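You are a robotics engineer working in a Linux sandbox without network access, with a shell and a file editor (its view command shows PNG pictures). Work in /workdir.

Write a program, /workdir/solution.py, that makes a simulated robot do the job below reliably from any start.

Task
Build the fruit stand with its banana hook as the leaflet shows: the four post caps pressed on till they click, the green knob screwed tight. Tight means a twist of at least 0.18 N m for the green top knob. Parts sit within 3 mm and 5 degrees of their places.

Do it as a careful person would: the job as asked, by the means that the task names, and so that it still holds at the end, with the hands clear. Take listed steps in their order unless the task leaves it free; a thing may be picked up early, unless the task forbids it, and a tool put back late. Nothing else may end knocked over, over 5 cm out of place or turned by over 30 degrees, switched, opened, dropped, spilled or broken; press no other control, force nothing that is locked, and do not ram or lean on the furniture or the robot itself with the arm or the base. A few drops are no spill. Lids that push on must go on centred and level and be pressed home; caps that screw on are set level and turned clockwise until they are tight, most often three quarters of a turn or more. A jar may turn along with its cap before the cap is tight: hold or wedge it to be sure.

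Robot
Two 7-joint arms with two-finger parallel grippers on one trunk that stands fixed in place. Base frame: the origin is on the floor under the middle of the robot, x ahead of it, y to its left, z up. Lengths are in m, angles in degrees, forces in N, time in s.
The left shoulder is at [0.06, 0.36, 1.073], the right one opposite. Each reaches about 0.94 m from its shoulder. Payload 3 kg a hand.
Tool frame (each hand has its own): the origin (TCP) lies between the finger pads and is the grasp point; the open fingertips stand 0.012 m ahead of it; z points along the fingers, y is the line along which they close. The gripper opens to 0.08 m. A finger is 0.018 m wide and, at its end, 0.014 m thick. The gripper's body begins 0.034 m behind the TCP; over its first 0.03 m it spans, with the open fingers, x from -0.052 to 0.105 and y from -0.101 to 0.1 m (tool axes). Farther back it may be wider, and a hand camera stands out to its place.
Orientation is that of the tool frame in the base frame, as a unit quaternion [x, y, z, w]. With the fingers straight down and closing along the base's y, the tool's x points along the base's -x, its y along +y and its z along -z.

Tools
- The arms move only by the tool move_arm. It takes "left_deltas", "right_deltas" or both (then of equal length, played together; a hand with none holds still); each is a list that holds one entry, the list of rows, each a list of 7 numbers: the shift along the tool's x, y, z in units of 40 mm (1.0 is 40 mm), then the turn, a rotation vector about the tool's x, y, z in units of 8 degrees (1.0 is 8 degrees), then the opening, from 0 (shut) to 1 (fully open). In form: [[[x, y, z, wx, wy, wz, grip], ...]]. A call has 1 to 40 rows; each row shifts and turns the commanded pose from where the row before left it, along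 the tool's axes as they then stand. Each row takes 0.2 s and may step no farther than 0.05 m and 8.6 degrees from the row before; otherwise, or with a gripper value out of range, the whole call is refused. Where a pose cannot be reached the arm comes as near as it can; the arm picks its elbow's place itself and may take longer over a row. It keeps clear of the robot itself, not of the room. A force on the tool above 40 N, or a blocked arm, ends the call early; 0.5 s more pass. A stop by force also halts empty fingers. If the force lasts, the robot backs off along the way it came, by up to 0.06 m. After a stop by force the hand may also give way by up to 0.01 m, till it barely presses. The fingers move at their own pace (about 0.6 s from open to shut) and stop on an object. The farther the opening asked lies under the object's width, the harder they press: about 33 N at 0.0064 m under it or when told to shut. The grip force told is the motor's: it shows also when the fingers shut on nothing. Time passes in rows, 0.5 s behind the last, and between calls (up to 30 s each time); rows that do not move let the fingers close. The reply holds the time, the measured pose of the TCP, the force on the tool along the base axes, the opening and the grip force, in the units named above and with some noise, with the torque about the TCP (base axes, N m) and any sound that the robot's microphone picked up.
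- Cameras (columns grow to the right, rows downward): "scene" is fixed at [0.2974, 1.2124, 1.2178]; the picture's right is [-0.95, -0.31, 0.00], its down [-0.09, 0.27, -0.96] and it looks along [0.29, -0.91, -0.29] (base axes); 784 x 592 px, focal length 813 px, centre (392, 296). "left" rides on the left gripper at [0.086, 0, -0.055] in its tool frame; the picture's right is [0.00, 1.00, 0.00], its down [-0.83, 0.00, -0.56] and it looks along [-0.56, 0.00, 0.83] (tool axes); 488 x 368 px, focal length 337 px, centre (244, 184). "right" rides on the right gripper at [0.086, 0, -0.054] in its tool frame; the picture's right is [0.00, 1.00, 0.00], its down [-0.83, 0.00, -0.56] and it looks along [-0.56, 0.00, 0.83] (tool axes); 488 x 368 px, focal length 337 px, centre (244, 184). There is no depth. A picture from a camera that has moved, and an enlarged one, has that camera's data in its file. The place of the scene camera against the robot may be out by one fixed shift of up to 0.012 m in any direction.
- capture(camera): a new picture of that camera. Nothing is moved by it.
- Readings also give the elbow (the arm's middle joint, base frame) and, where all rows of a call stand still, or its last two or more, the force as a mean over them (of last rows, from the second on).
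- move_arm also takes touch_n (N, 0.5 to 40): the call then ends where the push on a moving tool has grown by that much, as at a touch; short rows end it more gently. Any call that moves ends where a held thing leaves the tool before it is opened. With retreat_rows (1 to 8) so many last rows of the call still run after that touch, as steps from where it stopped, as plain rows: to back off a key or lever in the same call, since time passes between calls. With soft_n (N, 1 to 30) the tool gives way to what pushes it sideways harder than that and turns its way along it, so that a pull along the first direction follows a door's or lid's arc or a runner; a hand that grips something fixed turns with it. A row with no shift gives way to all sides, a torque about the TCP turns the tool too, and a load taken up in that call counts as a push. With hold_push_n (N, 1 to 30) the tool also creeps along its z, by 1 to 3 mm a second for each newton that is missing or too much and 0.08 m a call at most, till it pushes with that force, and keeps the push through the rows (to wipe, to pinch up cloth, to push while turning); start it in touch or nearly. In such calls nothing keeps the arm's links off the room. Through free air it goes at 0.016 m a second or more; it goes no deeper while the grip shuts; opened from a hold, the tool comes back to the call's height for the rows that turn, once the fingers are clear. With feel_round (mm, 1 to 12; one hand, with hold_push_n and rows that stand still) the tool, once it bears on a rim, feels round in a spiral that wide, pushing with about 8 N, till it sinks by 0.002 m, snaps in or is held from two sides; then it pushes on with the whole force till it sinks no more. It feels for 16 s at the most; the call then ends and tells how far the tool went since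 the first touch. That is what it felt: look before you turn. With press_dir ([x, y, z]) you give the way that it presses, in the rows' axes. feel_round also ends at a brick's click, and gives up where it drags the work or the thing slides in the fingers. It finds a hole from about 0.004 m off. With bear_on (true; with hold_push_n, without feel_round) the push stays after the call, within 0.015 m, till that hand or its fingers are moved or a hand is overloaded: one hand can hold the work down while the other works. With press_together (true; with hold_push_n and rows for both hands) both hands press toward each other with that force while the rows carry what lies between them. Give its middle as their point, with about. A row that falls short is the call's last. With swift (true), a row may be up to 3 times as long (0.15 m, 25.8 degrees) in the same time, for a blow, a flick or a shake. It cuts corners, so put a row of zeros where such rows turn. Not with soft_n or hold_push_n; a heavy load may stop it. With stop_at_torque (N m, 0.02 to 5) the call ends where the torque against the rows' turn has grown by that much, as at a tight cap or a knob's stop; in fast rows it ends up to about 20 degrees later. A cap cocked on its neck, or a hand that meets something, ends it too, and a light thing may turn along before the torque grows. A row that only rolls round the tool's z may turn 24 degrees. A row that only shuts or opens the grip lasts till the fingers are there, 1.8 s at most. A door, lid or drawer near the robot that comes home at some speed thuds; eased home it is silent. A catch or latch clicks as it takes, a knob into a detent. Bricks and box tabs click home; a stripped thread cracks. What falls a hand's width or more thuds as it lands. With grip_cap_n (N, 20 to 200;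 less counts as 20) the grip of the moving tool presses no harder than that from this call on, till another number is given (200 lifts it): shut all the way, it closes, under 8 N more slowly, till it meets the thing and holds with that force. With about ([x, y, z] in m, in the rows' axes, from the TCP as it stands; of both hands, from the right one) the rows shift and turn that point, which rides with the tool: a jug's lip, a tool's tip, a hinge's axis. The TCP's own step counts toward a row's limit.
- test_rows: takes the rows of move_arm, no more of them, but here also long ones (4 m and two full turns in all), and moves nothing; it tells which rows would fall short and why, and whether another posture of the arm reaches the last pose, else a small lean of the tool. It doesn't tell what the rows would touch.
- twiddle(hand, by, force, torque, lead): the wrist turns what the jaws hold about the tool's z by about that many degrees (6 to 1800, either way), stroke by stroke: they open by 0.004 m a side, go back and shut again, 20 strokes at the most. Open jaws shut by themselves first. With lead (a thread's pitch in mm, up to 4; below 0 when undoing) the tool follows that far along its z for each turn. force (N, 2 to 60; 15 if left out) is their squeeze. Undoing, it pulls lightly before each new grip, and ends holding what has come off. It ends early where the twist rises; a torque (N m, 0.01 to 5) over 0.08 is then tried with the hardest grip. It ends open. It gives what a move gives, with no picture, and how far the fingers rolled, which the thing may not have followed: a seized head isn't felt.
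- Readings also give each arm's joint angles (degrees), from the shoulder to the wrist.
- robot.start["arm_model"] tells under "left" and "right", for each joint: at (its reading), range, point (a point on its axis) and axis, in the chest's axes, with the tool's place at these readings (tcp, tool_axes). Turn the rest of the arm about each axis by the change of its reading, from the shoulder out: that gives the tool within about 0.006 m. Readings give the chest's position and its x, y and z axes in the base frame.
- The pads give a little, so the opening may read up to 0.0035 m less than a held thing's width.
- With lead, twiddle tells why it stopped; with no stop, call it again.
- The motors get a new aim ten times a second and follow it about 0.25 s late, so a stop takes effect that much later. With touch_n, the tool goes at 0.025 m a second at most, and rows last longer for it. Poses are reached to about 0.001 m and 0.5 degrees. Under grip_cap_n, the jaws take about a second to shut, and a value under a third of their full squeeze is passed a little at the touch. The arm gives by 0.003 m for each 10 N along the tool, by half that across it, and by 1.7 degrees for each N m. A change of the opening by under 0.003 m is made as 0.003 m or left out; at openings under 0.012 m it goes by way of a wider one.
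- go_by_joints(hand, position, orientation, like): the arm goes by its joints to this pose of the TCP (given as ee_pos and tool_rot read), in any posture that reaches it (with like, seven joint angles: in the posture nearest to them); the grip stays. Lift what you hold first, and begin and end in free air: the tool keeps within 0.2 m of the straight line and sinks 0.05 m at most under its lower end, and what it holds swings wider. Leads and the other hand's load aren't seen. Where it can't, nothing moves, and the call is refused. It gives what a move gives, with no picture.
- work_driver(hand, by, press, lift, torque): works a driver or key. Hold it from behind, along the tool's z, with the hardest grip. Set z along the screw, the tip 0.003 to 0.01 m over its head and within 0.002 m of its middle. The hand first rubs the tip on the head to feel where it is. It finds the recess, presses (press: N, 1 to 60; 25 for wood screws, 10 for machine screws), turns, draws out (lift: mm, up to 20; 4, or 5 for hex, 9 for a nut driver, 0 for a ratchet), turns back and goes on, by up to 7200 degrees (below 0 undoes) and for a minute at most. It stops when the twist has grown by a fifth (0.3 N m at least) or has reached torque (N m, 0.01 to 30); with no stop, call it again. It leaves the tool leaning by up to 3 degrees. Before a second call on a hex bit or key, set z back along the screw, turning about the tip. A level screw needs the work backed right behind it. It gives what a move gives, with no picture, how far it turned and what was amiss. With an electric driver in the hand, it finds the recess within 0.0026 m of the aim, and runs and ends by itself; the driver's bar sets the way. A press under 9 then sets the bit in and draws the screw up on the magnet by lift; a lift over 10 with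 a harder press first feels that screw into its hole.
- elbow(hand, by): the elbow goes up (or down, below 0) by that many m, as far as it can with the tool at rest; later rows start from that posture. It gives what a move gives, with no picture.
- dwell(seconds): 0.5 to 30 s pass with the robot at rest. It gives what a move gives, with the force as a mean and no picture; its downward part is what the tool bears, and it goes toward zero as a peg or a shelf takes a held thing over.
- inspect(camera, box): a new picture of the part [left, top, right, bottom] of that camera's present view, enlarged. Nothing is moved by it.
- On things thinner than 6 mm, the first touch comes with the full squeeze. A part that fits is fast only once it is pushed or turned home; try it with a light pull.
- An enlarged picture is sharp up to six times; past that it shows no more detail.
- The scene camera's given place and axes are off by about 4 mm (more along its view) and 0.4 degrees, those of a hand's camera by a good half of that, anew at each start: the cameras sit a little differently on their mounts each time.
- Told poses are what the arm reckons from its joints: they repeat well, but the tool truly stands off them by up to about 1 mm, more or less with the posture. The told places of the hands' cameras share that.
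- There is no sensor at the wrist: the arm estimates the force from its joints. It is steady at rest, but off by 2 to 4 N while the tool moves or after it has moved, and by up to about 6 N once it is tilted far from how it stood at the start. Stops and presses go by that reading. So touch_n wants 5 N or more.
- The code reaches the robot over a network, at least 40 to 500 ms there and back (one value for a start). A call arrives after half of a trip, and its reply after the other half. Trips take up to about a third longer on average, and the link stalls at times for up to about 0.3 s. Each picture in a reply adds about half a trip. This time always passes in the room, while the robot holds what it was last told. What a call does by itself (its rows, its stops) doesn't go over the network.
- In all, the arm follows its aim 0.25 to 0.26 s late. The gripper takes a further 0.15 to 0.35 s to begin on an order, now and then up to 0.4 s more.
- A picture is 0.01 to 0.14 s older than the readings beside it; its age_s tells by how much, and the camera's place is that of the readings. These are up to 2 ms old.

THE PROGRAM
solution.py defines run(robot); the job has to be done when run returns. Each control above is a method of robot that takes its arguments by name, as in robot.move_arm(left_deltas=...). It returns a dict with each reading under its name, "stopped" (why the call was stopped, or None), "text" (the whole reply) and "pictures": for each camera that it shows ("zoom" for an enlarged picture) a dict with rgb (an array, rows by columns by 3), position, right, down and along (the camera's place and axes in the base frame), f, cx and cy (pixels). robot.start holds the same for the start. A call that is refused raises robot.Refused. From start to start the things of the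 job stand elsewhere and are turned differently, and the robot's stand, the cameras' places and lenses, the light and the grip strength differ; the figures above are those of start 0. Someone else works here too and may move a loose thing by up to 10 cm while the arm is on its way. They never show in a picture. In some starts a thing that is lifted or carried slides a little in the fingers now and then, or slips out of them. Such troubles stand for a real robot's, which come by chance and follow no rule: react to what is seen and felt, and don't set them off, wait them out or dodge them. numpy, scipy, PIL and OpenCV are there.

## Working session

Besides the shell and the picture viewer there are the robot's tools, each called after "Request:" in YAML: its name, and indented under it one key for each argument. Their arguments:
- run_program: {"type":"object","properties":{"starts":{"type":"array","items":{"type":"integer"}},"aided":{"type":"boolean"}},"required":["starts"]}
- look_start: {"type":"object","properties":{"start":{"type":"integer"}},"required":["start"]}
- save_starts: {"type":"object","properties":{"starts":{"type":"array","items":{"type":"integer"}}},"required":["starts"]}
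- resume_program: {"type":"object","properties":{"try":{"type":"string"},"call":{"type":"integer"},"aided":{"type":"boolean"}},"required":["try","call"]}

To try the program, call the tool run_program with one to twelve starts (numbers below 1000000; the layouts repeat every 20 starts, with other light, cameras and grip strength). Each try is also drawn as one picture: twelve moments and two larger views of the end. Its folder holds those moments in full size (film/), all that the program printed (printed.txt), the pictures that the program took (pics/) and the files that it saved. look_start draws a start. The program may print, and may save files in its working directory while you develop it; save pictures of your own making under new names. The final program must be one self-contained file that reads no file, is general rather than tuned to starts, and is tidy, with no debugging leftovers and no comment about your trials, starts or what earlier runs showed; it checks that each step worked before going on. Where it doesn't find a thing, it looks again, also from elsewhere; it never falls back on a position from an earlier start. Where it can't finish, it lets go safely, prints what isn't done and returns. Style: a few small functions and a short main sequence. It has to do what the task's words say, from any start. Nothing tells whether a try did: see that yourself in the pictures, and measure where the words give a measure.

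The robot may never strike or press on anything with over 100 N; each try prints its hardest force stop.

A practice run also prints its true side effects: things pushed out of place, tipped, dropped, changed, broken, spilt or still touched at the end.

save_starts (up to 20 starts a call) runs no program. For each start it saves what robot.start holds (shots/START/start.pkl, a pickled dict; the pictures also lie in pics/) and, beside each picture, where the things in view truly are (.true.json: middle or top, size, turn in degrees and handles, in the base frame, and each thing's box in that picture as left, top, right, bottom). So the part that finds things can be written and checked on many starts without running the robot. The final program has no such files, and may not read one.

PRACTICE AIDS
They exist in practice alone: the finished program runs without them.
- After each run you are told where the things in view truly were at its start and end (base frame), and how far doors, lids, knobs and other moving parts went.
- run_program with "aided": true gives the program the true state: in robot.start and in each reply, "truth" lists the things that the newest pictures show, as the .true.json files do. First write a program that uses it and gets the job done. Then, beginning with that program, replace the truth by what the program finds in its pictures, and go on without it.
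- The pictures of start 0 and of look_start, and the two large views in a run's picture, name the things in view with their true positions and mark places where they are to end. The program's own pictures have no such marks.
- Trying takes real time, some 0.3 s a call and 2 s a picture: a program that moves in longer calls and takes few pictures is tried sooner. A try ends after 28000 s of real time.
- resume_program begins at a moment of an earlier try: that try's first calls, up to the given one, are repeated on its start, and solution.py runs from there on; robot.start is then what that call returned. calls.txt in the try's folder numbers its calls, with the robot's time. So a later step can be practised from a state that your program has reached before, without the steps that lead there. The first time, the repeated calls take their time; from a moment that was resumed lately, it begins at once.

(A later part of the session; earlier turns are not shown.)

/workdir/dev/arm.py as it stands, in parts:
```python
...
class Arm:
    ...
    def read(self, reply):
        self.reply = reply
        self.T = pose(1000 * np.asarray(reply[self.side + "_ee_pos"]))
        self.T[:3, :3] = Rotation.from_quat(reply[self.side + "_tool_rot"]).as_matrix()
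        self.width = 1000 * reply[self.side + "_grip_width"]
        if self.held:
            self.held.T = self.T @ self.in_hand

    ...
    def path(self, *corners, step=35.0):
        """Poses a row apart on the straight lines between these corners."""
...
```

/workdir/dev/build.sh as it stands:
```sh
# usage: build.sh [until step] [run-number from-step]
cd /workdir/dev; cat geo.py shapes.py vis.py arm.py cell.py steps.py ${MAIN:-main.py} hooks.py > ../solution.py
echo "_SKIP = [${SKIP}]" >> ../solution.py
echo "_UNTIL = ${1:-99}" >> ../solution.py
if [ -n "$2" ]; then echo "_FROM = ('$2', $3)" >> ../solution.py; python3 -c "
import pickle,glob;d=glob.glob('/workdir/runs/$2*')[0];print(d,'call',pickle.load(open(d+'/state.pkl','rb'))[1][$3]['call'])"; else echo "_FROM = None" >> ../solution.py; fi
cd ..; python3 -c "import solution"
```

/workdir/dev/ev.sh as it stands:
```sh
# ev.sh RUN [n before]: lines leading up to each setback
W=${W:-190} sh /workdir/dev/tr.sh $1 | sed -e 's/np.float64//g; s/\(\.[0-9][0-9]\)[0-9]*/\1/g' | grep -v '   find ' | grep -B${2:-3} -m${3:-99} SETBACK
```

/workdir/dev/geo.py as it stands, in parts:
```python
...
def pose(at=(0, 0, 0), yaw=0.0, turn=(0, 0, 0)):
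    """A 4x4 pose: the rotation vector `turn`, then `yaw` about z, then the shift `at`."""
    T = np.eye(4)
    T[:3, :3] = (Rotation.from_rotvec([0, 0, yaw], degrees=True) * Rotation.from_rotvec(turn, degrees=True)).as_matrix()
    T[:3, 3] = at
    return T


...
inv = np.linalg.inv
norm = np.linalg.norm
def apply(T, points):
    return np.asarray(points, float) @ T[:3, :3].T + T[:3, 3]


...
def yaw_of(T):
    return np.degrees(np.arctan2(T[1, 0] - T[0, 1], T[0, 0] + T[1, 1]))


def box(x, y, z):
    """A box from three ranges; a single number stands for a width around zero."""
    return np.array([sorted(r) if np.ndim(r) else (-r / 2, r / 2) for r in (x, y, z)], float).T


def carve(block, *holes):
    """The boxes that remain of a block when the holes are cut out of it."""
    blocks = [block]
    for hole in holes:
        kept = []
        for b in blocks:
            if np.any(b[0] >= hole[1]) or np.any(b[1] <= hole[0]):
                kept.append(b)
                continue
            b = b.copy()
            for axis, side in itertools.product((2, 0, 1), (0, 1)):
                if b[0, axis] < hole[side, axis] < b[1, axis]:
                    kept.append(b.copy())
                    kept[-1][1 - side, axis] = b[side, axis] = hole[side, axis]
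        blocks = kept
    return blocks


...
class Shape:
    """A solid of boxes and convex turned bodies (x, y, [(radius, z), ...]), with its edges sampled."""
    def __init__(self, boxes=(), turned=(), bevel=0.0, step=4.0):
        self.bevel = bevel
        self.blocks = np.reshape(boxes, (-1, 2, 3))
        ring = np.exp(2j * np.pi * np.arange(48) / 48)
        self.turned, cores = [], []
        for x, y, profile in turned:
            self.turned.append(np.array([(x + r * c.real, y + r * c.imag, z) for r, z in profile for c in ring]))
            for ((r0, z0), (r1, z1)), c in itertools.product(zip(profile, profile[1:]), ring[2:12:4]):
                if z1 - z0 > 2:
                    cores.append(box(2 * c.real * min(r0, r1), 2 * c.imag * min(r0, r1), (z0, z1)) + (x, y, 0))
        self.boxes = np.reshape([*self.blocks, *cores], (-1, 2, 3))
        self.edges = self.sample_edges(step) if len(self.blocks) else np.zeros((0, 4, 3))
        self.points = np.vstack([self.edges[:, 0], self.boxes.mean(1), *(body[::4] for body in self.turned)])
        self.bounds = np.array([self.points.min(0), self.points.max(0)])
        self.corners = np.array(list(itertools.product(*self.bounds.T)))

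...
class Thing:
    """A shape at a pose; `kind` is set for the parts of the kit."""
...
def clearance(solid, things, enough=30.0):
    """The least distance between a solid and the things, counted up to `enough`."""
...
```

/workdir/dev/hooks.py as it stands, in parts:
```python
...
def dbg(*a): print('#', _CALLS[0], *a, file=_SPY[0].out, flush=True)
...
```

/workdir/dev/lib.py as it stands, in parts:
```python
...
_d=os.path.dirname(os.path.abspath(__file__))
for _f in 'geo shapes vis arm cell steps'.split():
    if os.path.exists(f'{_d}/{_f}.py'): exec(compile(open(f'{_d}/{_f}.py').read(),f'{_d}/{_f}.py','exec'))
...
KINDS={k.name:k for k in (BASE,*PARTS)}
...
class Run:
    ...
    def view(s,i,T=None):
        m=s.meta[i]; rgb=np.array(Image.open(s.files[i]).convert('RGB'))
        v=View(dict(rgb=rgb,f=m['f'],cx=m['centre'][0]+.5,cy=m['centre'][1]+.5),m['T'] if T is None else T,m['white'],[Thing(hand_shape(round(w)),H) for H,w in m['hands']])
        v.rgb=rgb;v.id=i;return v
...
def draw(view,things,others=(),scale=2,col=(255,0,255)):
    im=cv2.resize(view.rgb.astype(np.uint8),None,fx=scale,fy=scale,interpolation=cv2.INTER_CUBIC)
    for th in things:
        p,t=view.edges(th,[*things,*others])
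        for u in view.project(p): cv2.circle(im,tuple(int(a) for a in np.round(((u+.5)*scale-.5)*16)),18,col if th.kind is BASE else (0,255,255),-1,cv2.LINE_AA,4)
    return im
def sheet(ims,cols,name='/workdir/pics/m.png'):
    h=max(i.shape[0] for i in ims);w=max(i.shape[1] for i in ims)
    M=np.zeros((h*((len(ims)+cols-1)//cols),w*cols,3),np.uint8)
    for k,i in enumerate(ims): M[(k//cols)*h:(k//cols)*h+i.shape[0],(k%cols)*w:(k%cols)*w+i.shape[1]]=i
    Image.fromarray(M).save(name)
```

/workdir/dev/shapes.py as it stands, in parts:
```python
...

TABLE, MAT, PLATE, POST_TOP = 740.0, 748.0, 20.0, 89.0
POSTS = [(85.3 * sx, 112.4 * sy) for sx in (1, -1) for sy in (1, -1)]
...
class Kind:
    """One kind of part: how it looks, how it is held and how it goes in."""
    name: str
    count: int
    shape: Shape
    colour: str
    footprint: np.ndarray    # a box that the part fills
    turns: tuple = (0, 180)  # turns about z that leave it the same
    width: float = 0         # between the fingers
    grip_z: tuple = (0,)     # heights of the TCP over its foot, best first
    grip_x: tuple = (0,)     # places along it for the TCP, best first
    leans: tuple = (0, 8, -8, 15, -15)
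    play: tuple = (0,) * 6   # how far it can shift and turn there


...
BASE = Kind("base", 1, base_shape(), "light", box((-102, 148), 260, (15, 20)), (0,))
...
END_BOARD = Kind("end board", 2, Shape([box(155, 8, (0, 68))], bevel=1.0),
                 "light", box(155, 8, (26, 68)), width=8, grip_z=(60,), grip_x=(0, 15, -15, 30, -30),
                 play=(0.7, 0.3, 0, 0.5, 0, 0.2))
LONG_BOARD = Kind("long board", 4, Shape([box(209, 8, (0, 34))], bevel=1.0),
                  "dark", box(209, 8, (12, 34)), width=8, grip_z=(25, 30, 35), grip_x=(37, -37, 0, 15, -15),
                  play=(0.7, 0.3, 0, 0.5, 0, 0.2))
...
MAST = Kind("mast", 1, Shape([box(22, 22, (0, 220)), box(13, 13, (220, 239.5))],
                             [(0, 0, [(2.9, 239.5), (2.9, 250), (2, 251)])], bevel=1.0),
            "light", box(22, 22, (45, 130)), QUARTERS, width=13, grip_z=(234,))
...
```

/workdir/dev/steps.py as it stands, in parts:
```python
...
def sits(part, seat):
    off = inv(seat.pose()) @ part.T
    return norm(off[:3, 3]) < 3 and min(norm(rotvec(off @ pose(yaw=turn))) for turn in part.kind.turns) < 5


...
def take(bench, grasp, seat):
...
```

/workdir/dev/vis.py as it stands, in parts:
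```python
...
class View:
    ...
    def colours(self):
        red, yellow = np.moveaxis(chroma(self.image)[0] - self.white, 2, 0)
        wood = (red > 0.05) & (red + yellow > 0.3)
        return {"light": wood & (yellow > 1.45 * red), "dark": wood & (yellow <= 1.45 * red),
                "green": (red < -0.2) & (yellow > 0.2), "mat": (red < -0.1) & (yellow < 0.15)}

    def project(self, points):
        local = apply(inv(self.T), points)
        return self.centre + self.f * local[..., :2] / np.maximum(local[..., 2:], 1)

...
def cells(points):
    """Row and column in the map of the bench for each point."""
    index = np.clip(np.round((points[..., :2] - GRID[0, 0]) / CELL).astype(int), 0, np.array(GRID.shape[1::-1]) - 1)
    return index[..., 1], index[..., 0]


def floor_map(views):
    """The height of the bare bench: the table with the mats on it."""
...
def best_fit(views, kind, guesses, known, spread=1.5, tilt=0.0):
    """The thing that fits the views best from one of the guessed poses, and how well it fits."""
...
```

View /workdir/pics/m.png

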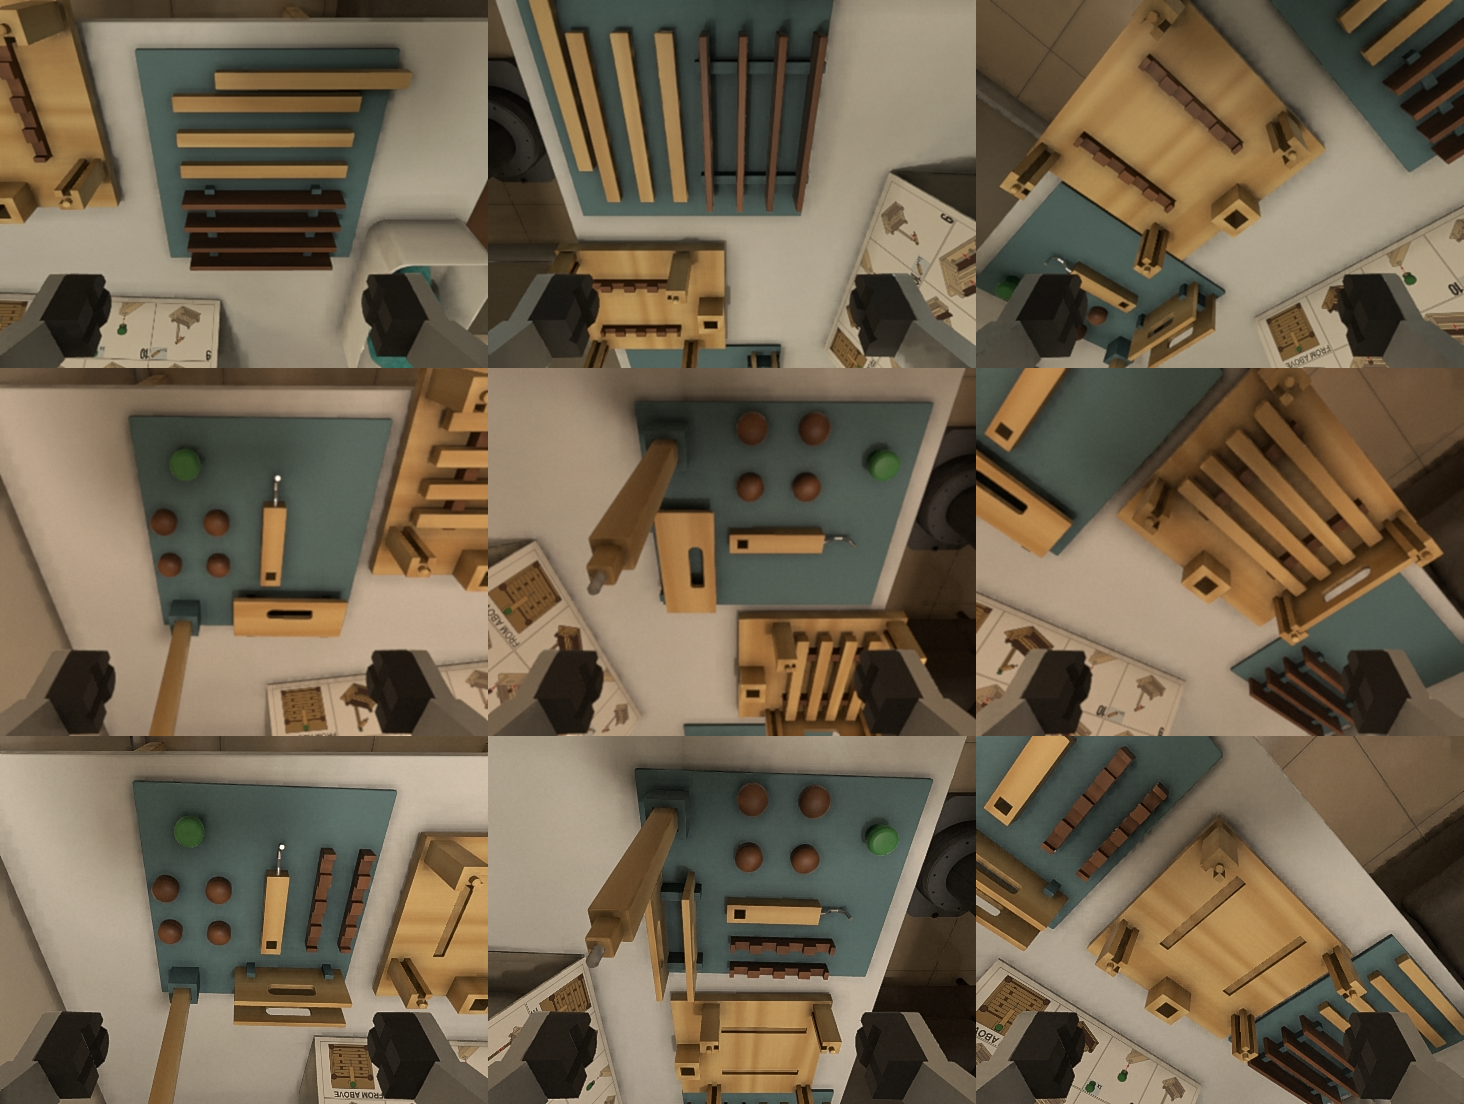

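```bash
cd /workdir
python3 - <<'E'
import sys; sys.path.insert(0,'dev')
from lib import *
def ortho(v,T,z,half,s=4):
    g=np.stack(np.meshgrid(np.arange(-half[0],half[0],1/s),np.arange(-half[1],half[1],1/s)),-1)
    p=apply(T,np.dstack([g,np.full(g.shape[:2],z)]))
    im=cv2.remap(v.rgb,v.project(p).astype(np.float32),None,cv2.INTER_CUBIC)
    im=np.clip(im*1.6,0,255).astype(np.uint8)
    for x in range(-100,101,20):
        cv2.line(im,(int((x+half[0])*s),0),(int((x+half[0])*s),12),(255,0,0)); cv2.line(im,(0,int((x+half[1])*s)),(12,int((x+half[1])*s)),(255,0,0))
    return im
r=Run('023_start127'); start,st=pickle.load(open(r.dir+'/state.pkl','rb'))
L=[T for n,T in st[2]['loose'] if n=='long board']; E=[T for n,T in st[2]['loose'] if n=='end board']; M=[T for n,T in st[2]['loose'] if n=='mast']
mid=lambda Ts: pose(np.mean([T[:3,3] for T in Ts],0),90+(yaw_of(Ts[0])%180-90))
idx=[i for i,m in enumerate(r.meta) if 547<m['call']<=573]; print(idx,[r.meta[i]['T'][:3,3] for i in idx]); print(mid(L)[:3,3],mid(E)[:3,3],M[0][:3,3])
ims=[ortho(r.view(idx[k]),mid(L),12,(90,90),2.6) for k in (0,1)]+[ortho(r.view(idx[k]),mid(E),20,(90,90),2.6) for k in (3,4)]+[ortho(r.view(idx[k]),pose(M[0][:3,3],90),35,(90,90),2.6) for k in (3,4)]
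sheet(ims,3)
E
```

```text
[188, 189, 190, 191, 192, 193] [array([ 489.22,  299.47, 1119.63]), array([ 779.9 ,  489.86, 1119.97]), array([ 550.04,  169.98, 1119.55]), array([ 489.79, -300.86, 1119.79]), array([ 779.34, -490.49, 1120.06]), array([ 550.21, -169.33, 1119.93])]
[809.3  311.65 748.  ] [ 839.85 -231.49  748.  ] [ 837.94 -381.26  748.  ]
```

View /workdir/pics/m.png

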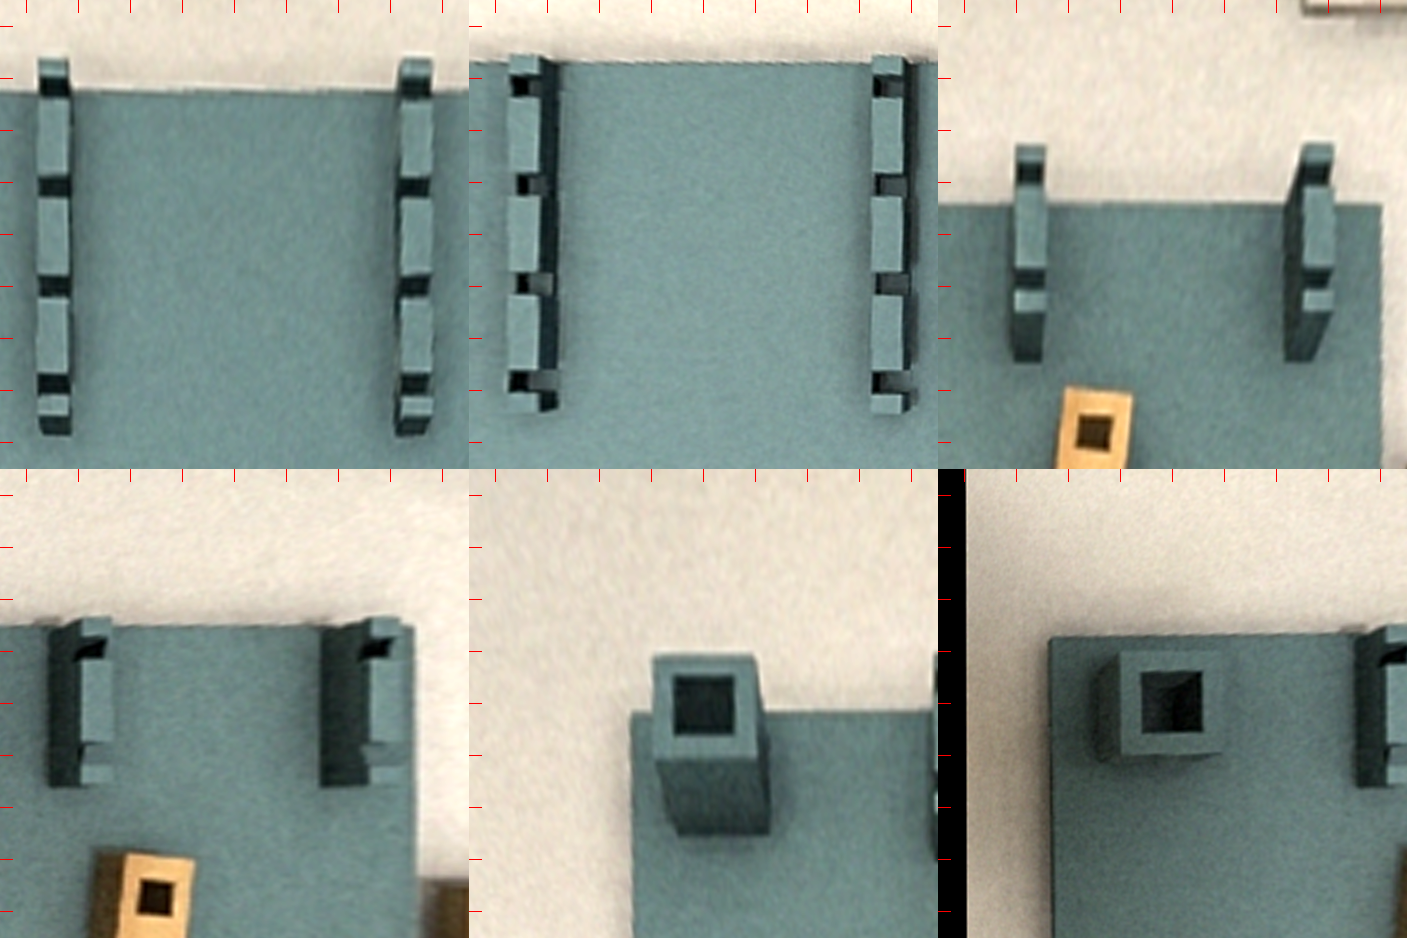

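```bash
cd /workdir/dev; cp -r /workdir/dev /workdir/dev_023
python3 - <<'E'
s=open('shapes.py').read()
s=s.replace("TABLE, MAT, PLATE, POST_TOP = 740.0, 748.0, 20.0, 89.0","TABLE, TABLE_EDGE, MAT, PLATE, POST_TOP = 740.0, 545.0, 748.0, 20.0, 89.0")
s=s.rstrip('\n')+'''
RACKS = {LONG_BOARD: Shape([box(12, (4.5 * side, 19 * side), (0, 11)) + (x, 0, 0) for x in (69.5, -69.5) for side in (1, -1)]),
         END_BOARD: Shape([box(12, (4.5 * side, 20 * side), (0, 24)) + (x, 0, 0) for x in (55.5, -55.5) for side in (1, -1)]),
         MAST: Shape(carve(box(39, 39, (0, 35)), box(23, 23, (0, 99))))}
'''
open('shapes.py','w').write(s)
s=open('geo.py').read()
s=s.replace('''def carve(block''','''def corners_of(block):
    return np.array(list(itertools.product(*block.T)))


def carve(block''')
s=s.replace("self.corners = np.array(list(itertools.product(*self.bounds.T)))","self.corners, self.middle = corners_of(self.bounds), self.bounds.mean(0)")
open('geo.py','w').write(s)
E
cat > search.py <<'E'


# ---------------------------------------------------------------- looking for a part that lies anyhow

WAYS = 12


def paint(canvas, points, value):
    cv2.fillConvexPoly(canvas, cv2.convexHull(np.round(points).astype(np.int32)), float(value))


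def relief(floor, things):
    """The height of the bench with these things on it."""
    chart = floor.copy()
    blocks = [apply(thing.T, corners_of(block)) for thing in things for block in thing.shape.boxes]
    for corners in sorted(blocks, key=lambda points: points[:, 2].max()):
        paint(chart, np.transpose(cells(corners)[::-1]), corners[:, 2].max())
    return cv2.erode(chart, np.ones((3, 3)))


def way_of(view, p, t):
    """The pixels of these edge points, and which of the ways in the picture their tangents take."""
    uv = view.project(p)
    step = view.project(p + t) - uv
    return uv, np.round(np.arctan2(step[..., 1], step[..., 0]) * WAYS / np.pi).astype(int) % WAYS


def clues(view, colour, known):
    """Maps of what the known things do not explain in a view: the colour, and edges that run each way."""
    covered = np.zeros(view.image.shape[:2], np.float32)
    for thing in known:
        for block in thing.shape.boxes:
            paint(covered, view.project(apply(thing.T, corners_of(block))), 1)
    tint = np.where(view.colours[colour], 1 - 0.4 * covered, 0.3 * covered).astype(np.float32)
    gradient = [cv2.Sobel(view.image, -1, *order) / 8 / (25 + view.image.mean(2, keepdims=True)) for order in ((1, 0), (0, 1))]
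    uv, way = way_of(view, *map(np.vstack, zip(*(view.edges(thing, known) for thing in known))))
    edges = []
    for k in range(WAYS):
        c, s = np.cos(k * np.pi / WAYS), np.sin(k * np.pi / WAYS)
        streak = cv2.line(np.zeros((9, 9), np.float32), *np.round(4 + 4 * np.array([(c, s), (-c, -s)])).astype(int), 1)
        across, along = (norm(cv2.filter2D(a * gradient[0] + b * gradient[1], -1, streak / streak.sum()), axis=2) for a, b in ((-s, c), (c, s)))
        slope = np.maximum(across - 2 * along, 0)
        explained = np.zeros_like(covered)
        explained[tuple(np.round(uv[(way - k + 1) % WAYS <= 2]).astype(int).T[::-1])] = 1
        explained = cv2.dilate(cv2.dilate(explained, streak.astype(np.uint8)), np.ones((5, 5)))
        edges.append(slope ** 2 / (slope ** 2 + 0.03 ** 2) * (1 - 0.8 * explained))
    return tint, edges


def sample(chart, uv, *layer):
    """The values of a map at these pixels, and which of them lie inside it."""
    u, v = np.moveaxis(np.round(uv).astype(int), -1, 0)
    inside = (u >= 0) & (v >= 0) & (u < chart.shape[-1]) & (v < chart.shape[-2])
    return chart[(*layer, v * inside, u * inside)] * inside, inside


def candidates(views, kind, last, known, floor):
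    """Likely poses of a part that has strayed from its last place: many are tried, and the best ones varied."""
    rng, shape = np.random.default_rng(len(views)), kind.shape
    points = rng.permutation(shape.points)[:30] - shape.middle
    p, t, a, b = rng.permutation(shape.edges)[:60].transpose(1, 0, 2) - np.outer((1, 0, 0, 0), shape.middle)[:, None]
    chart, maps = relief(floor, known), [clues(view, kind.colour, known) for view in views]

    def place(R, centres, local):
        return (local @ R.transpose(0, 2, 1) + centres[:, None]).astype(np.float32)

    def height_over_rest(R, centres):
        world = place(R, centres, points)
        return (world[..., 2] - chart[cells(world)]).min(1)

    def colour_score(R, centres):
        world = place(R, centres, 0.8 * points[:16])
        hits, count = np.sum([np.sum(sample(tint, view.project(world)), 2) for view, (tint, _) in zip(views, maps)], 0)
        return hits / (count + 4)

    def edge_score(R, centres, blur):
        hits, count = 0, 20
        for view, (_, edges) in zip(views, maps):
            wide = np.array([cv2.GaussianBlur(cv2.dilate(e, np.ones((blur, blur))), (0, 0), blur / 3) for e in edges])
            ray = (view.eye - centres)[:, None] @ R - p
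            facing = ((ray * a).sum(2) > 0) | ((ray * b).sum(2) > 0)
            strength, inside = sample(wide, *way_of(view, place(R, centres, p), t @ R.transpose(0, 2, 1)))
            hits, count = hits + (strength * facing).sum(1), count + (inside & facing).sum(1)
        return hits / count

    n = 200000
    angles = rng.normal(0, 18, (n, 3)) * (rng.random((n, 3)) < 0.4) + 90 * rng.integers(0, 4, (n, 3)) * (1, kind.upright_axis, 0)
    R = Rotation.from_euler("xyz", angles + rng.uniform(0, 360, (n, 1)) * (0, 0, 1), degrees=True).as_matrix()
    centres = apply(last, shape.middle) + rng.normal(0, 1, (n, 3)) * np.exp(rng.uniform(1.5, 5.3, (n, 1)))
    centres[:, 2] -= height_over_rest(R, centres)
    keep = np.argsort(-colour_score(R, centres))[:12000]
    R, centres = R[keep], centres[keep]
    for blur in (9, 7, 5, 5, 3, 3):
        score = colour_score(R, centres) * (0.1 + edge_score(R, centres, blur)) / (1 + (height_over_rest(R, centres) / 15) ** 2)
        order = np.argsort(-score)
        patch = np.round(np.hstack([centres / 20, 3 * abs(R[:, 2]), 2 * abs(R[:, 0])]))[order]
        keep = order[np.sort(np.unique(patch, axis=0, return_index=True)[1])[:15 * blur]]
        best = [(score[k], R[k], centres[k]) for k in keep]
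        jitter = rng.normal(0, blur / 2, (len(keep) * 60, 6)) * (rng.random((len(keep) * 60, 6)) < 0.5)
        jitter[::60] = 0
        R, centres = R[keep].repeat(60, 0), centres[keep].repeat(60, 0)
        size = np.ptp(shape.bounds, axis=0)
        centres = centres + (R @ (jitter[:, :3] * (0.7 + size / 100))[..., None])[..., 0]
        R = R @ Rotation.from_rotvec(jitter[:, 3:] * 2 / (size.sum() - size)).as_matrix()
    return [(s, np.block([[R, c[:, None]], [0, 0, 0, 1]]) @ pose(-shape.middle)) for s, R, c in best]
E
python3 - <<'E'
s=open('/workdir/dev/shapes.py').read()
s=s.replace('''    play: tuple = (0,) * 6   # how far it can shift and turn there
''','''    play: tuple = (0,) * 6   # how far it can shift and turn in its seat

    @property
    def upright_axis(self):
        """Whether its main axis stands upright when it is built in."""
        return len(self.turns) > 2
''')
open('/workdir/dev/shapes.py','w').write(s)
for f,a,b in (('lib.py','geo shapes vis arm','geo shapes vis search arm'),('build.sh','vis.py arm.py','vis.py search.py arm.py')):
    s=open('/workdir/dev/'+f).read(); open('/workdir/dev/'+f,'w').write(s.replace(a,b))
E
cd ..; for s in 022_start100 022_start102 022_start113 022_start119 023_start129 023_start122 023_start125 023_start112 023_start123; do echo $s; grep -E "SETBACK.*(left the|not in the|not where)" runs/$s/trace.txt | cut -c1-70 | head -3; done
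```

```text
022_start100
# 35 SETBACK the posts are not in the hands
# 193 SETBACK the slat is not in the left hand
# 305 SETBACK the slat is not where it was
022_start102
# 82 SETBACK the right arm stopped on its way: stopped in row 7 (right
# 111 SETBACK the bearer is not where it was
# 138 SETBACK the bearer is not where it was
022_start113
# 181 SETBACK the slat is not in the left hand
# 239 SETBACK the slat is not where it was
# 532 SETBACK the cap is not where it was
022_start119
# 59 SETBACK the bearer is not in the right hand
# 96 SETBACK the bearer is not in the left hand
023_start129
# 266 SETBACK the end board is not in the right hand
023_start122
# 127 SETBACK the slat is not where it was
# 654 SETBACK the right arm stopped on its way: stopped in row 5 (righ
023_start125
# 165 SETBACK the left arm stopped on its way: stopped in row 6 (left 
# 492 SETBACK the cap is not where it was
# 609 SETBACK the right arm stopped on its way: stopped in row 6 (righ
023_start112
# 482 SETBACK the cap is not where it was
023_start123
# 262 SETBACK the end board is not where it was
```

```bash
cd /workdir/dev; cat >> search.py <<'E'


def search(views, kind, last, known, floor):
    """The part that has strayed from its last place, or None."""
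    near = sorted(views, key=lambda view: norm(view.project(last[:3, 3]) - view.centre))[:4]
    middle, guesses = pose(kind.shape.middle), []
    for score, T in candidates(near, kind, last, known, floor):
        if len(guesses) < 8 and all(abs(np.ptp(apply(inv(G) @ T, kind.shape.corners) - kind.shape.corners, axis=0)).max() > 8 or norm(apply(G, middle[:3, 3]) - apply(T, middle[:3, 3])) > 8 for G in guesses):
            guesses.append(T)
            dbg('  cand', round(score, 2), apply(T, kind.shape.middle), T[:3, 0], T[:3, 2], round(best_fit(views, kind, [T], known, tilt=4)[1], 2))
    return best_fit(views, kind, guesses, known, tilt=4)
E
cat > t9.py <<'E'
"""search on logged tours: t9.py run:call ..."""
from lib import *
import lib
lib.dbg=(lambda *a: print(*a) if a[0]=='  cand' else 0) if os.environ.get('V') else lambda *a:0
ims=[]
for arg in sys.argv[1:]:
    pat,call=arg.split(':'); call=int(call)
    r=Run(pat); start,states=pickle.load(open(r.dir+'/state.pkl','rb'))
    st=[s for s in states.values() if s['call']<call][-1]
    stand,loose=([thing(n,T) for n,T in st[k]] for k in('stand','loose'))
    racks=[Thing(RACKS[KINDS[n]],T) for n,T in states[2]['loose'] if KINDS[n] in RACKS and T[0,3]>560]
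    pl=[l for l in open(r.dir+'/trace.txt') if l.startswith('#') and ' plan ' in l and int(l.split()[1])<call][-1]
    at=np.array(pl.split('[')[1].split(']')[0].split(),float)
    part=min(loose,key=lambda t:norm(t.T[:3,3]-at)); loose.remove(part)
    m=[m for m in r.meta if m['call']<=call][-1]
    mv=[l for l in open(r.dir+'/trace.txt') if l[0]!='#' and int(l.split()[0])<=call][-1]
    last=pose(1000*np.array(mv.split('} [')[1].split(']')[0].split(','),float))
    idx=[i for i,m in enumerate(r.meta) if m['call']>call][:6]; vs=[r.view(i) for i in idx]
    floor=floor_map([r.view(i) for i in range(6)])
    b,_=best_fit(vs,BASE,[stand[0].T],[]); M=b.T@inv(stand[0].T)
    for t in stand: t.T=M@t.T
    known=stand+loose+racks
    t0=time.time(); th,share=search(vs,part.kind,last,known,floor)
    print(arg,part.kind.name,'last',last[:3,3].round(),'->',apply(th.T,th.shape.middle).round(1),th.T[:3,0],th.T[:3,2],round(share,2),'clear',round(clearance(th,known),1),round(time.time()-t0),'s')
    for v in sorted(vs,key=lambda v:norm(v.project(th.T[:3,3])-v.centre))[:2]:
        im=draw(v,[th],known,1.5); c=np.clip(v.project(apply(th.T,th.shape.middle))*1.5,170,np.array(im.shape[1::-1])-170).astype(int)
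        ims.append(im[c[1]-170:c[1]+170,c[0]-170:c[0]+170])
sheet(ims,4)
E
python3 t9.py 022_start100:193 022_start102:82 022_start113:181 022_start119:59 022_start119:96 023_start129:266 023_start122:127 023_start125:492 023_start126:618 023_start127:609
```

```text
022_start100:193 slat last [625. 325. 795.] -> [630.7 324.1 754.1] [0. 1. 0.] [-0.93  0.   -0.38] 0.67 clear 18.7 6 s
022_start102:82 bearer last [ 692. -103.  893.] -> [ 703.6 -134.4  745.5] [-1.  0. -0.] [0.   1.   0.07] 0.81 clear 7.9 6 s
022_start113:181 slat last [664. 307. 792.] -> [668.1 307.5 754.2] [ 0.   -1.   -0.01] [ 0.05  0.01 -1.  ] 0.8 clear 20.1 6 s
022_start119:59 bearer last [680.  75. 787.] -> [679.1  74.1 759.7] [-1.  0. -0.] [ 0.    0.01 -1.  ] 0.79 clear -4.9 7 s
022_start119:96 bearer last [678.  74. 816.] -> [ 705.7 -164.7  756.7] [-1.   -0.05 -0.04] [ 0.04 -0.99  0.1 ] 0.64 clear 29.4 6 s
023_start129:266 end board last [ 864. -253.  854.] -> [ 835.1 -238.3  775.8] [ 0.01  1.   -0.  ] [ 1.   -0.01  0.  ] 0.77 clear -0.4 6 s
023_start122:127 slat last [581. 356. 803.] -> [600.2 373.2 756.7] [-0. -1. -0.] [ 0.05  0.   -1.  ] 0.9 clear 6.7 6 s
023_start125:492 cap last [ 757. -398.  802.] -> [364.9  59.2 750.6] [-0.98 -0.15  0.1 ] [ 0.12 -0.96 -0.25] 0.5 clear 30.0 5 s
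023_start126:618 hook arm last [ 733. -168. 1065.] -> [ 732.1 -205.6  756.9] [-1.    0.01 -0.  ] [-0.    0.03  1.  ] 0.8 clear 25.1 6 s
023_start127:609 knob last [ 609. -359.  806.] -> [ 607.3 -357.4  757.8] [ 0.32 -0.95  0.01] [-0.01  0.    1.  ] 0.98 clear 30.0 5 s
```

View /workdir/pics/m.png

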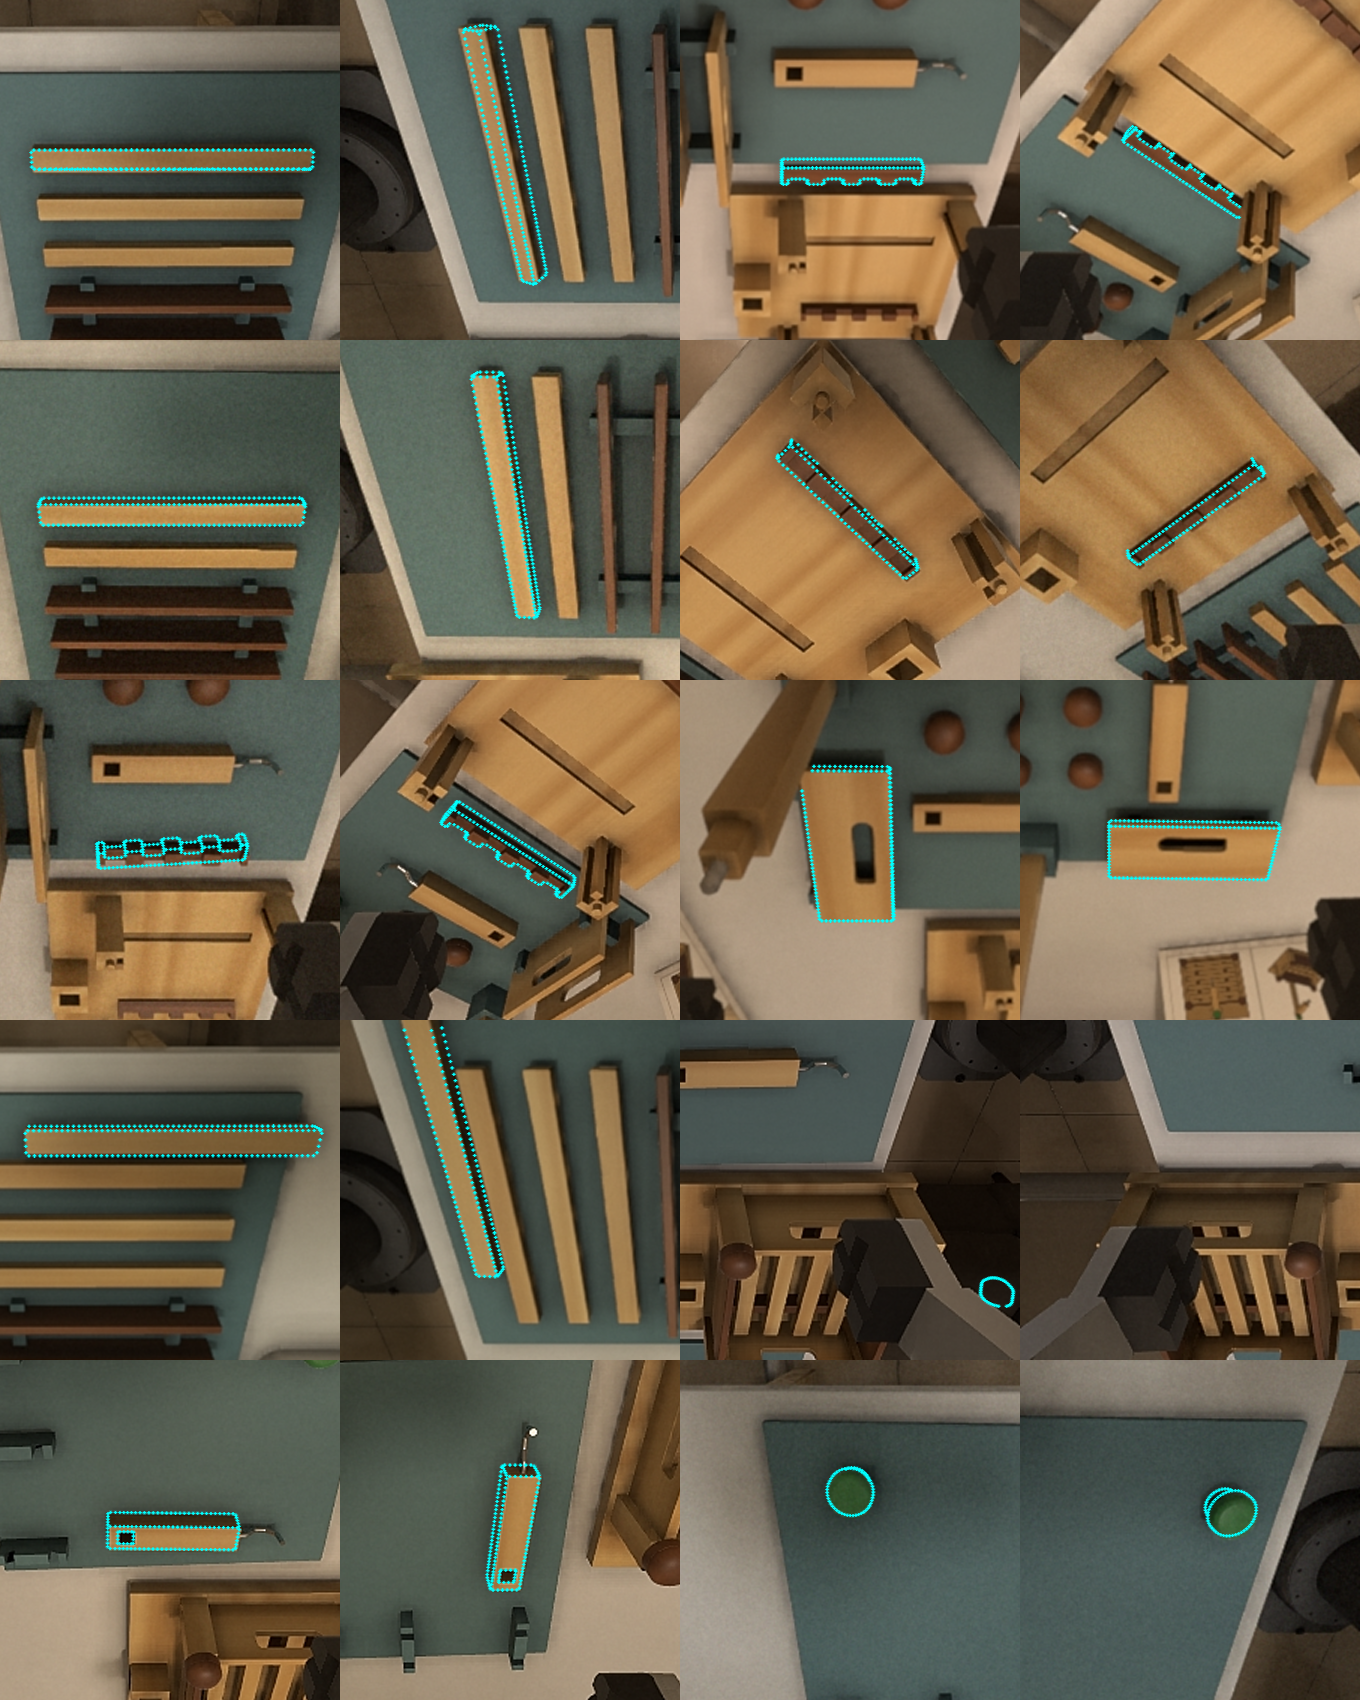

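```bash
cd /workdir; python3 - <<'E'
import sys; sys.path.insert(0,'dev')
from lib import *
def plane(v,T,xr,zr,y,s=4,horiz=False):
    g=np.stack(np.meshgrid(np.arange(*xr,1/s),np.arange(zr[1],zr[0],-1/s)),-1)
    p=apply(T,np.dstack([g[...,0],g[...,1],np.full(g.shape[:2],y)] if horiz else [g[...,0],np.full(g.shape[:2],y),g[...,1]]))
    im=cv2.remap(v.rgb,v.project(p).astype(np.float32),None,cv2.INTER_CUBIC)
    im=np.clip(im*1.3,0,255).astype(np.uint8)
    for x in range(-200,201,10):
        cv2.line(im,(int((x-xr[0])*s),0),(int((x-xr[0])*s),14 if x%50==0 else 6),(255,0,0)); cv2.line(im,(0,int((zr[1]-x)*s)),(14 if x%50==0 else 6,int((zr[1]-x)*s)),(255,0,0))
    return im
r=Run('023_start124'); ims=[]
for name,xr,zr in (('end board',(-85,85),(-10,80)),('hook arm',(-10,160),(-45,45))):
    Ls=[L for L in r.log if L['things'][0][0]==name and len(L['views'])==2]
    for L in (Ls[1],Ls[3]):
        T=L['things'][0][1]; v=r.view(*L['views'][1]); e=apply(inv(T),v.eye); print(name,L['call'],e)
        ims.append(plane(v,T,xr,zr,4*np.sign(e[1]) if name=='end board' else 0))
sheet(ims,2)
E
```

```text
end board 250 [ -2.34 288.16 223.36]
end board 253 [ -1.27 288.25 245.73]
hook arm 553 [ 128.27 -399.13   55.47]
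hook arm 556 [ 127.75 -398.46   79.23]
```

View /workdir/pics/m.png

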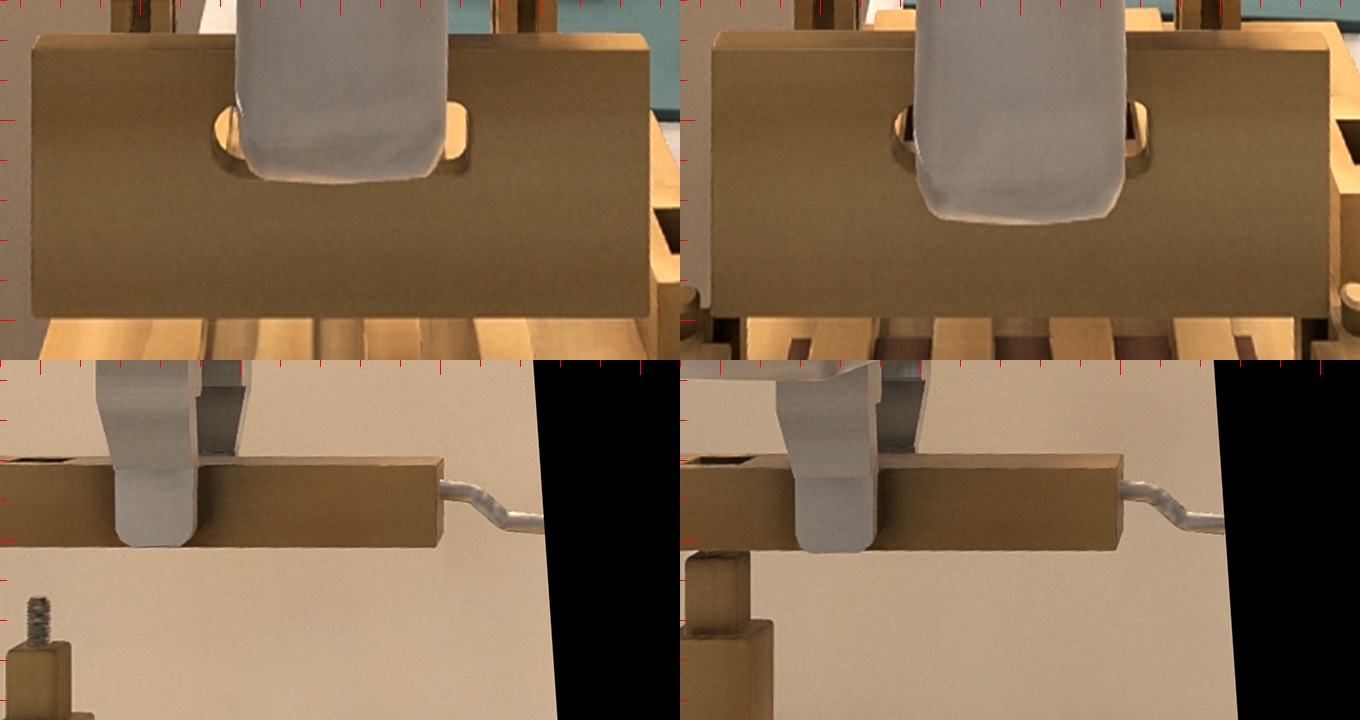

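```bash
cd /workdir; python3 - <<'E'
import sys; sys.path.insert(0,'dev')
from lib import *
def plane(v,T,xr,zr,y,s=4,horiz=False):
    g=np.stack(np.meshgrid(np.arange(*xr,1/s),np.arange(zr[1],zr[0],-1/s)),-1)
    p=apply(T,np.dstack([g[...,0],g[...,1],np.full(g.shape[:2],y)] if horiz else [g[...,0],np.full(g.shape[:2],y),g[...,1]]))
    im=cv2.remap(v.rgb,v.project(p).astype(np.float32),None,cv2.INTER_CUBIC)
    im=np.clip(im*1.3,0,255).astype(np.uint8)
    for x in range(-200,201,10):
        cv2.line(im,(int((x-xr[0])*s),0),(int((x-xr[0])*s),14 if x%50==0 else 6),(255,0,0)); cv2.line(im,(0,int((zr[1]-x)*s)),(14 if x%50==0 else 6,int((zr[1]-x)*s)),(255,0,0))
    return im
ims=[]
for pat in ('023_start124','023_start127','023_start115'):
  r=Run(pat); start,st=pickle.load(open(r.dir+'/state.pkl','rb'))
  T=[T for n,T in st[2]['loose'] if n=='hook arm'][0]
  ims.append(plane(r.view(4),T,(85,165),(-15,35),0,6))
  L=[L for L in r.log if L['things'][0][0]=='hook arm' and len(L['views'])==2][-1]
  ims.append(plane(r.view(*L['views'][1]),L['things'][0][1],(85,165),(-15,35),0,6))
sheet(ims,2)
E
```

```text
(no output)
```

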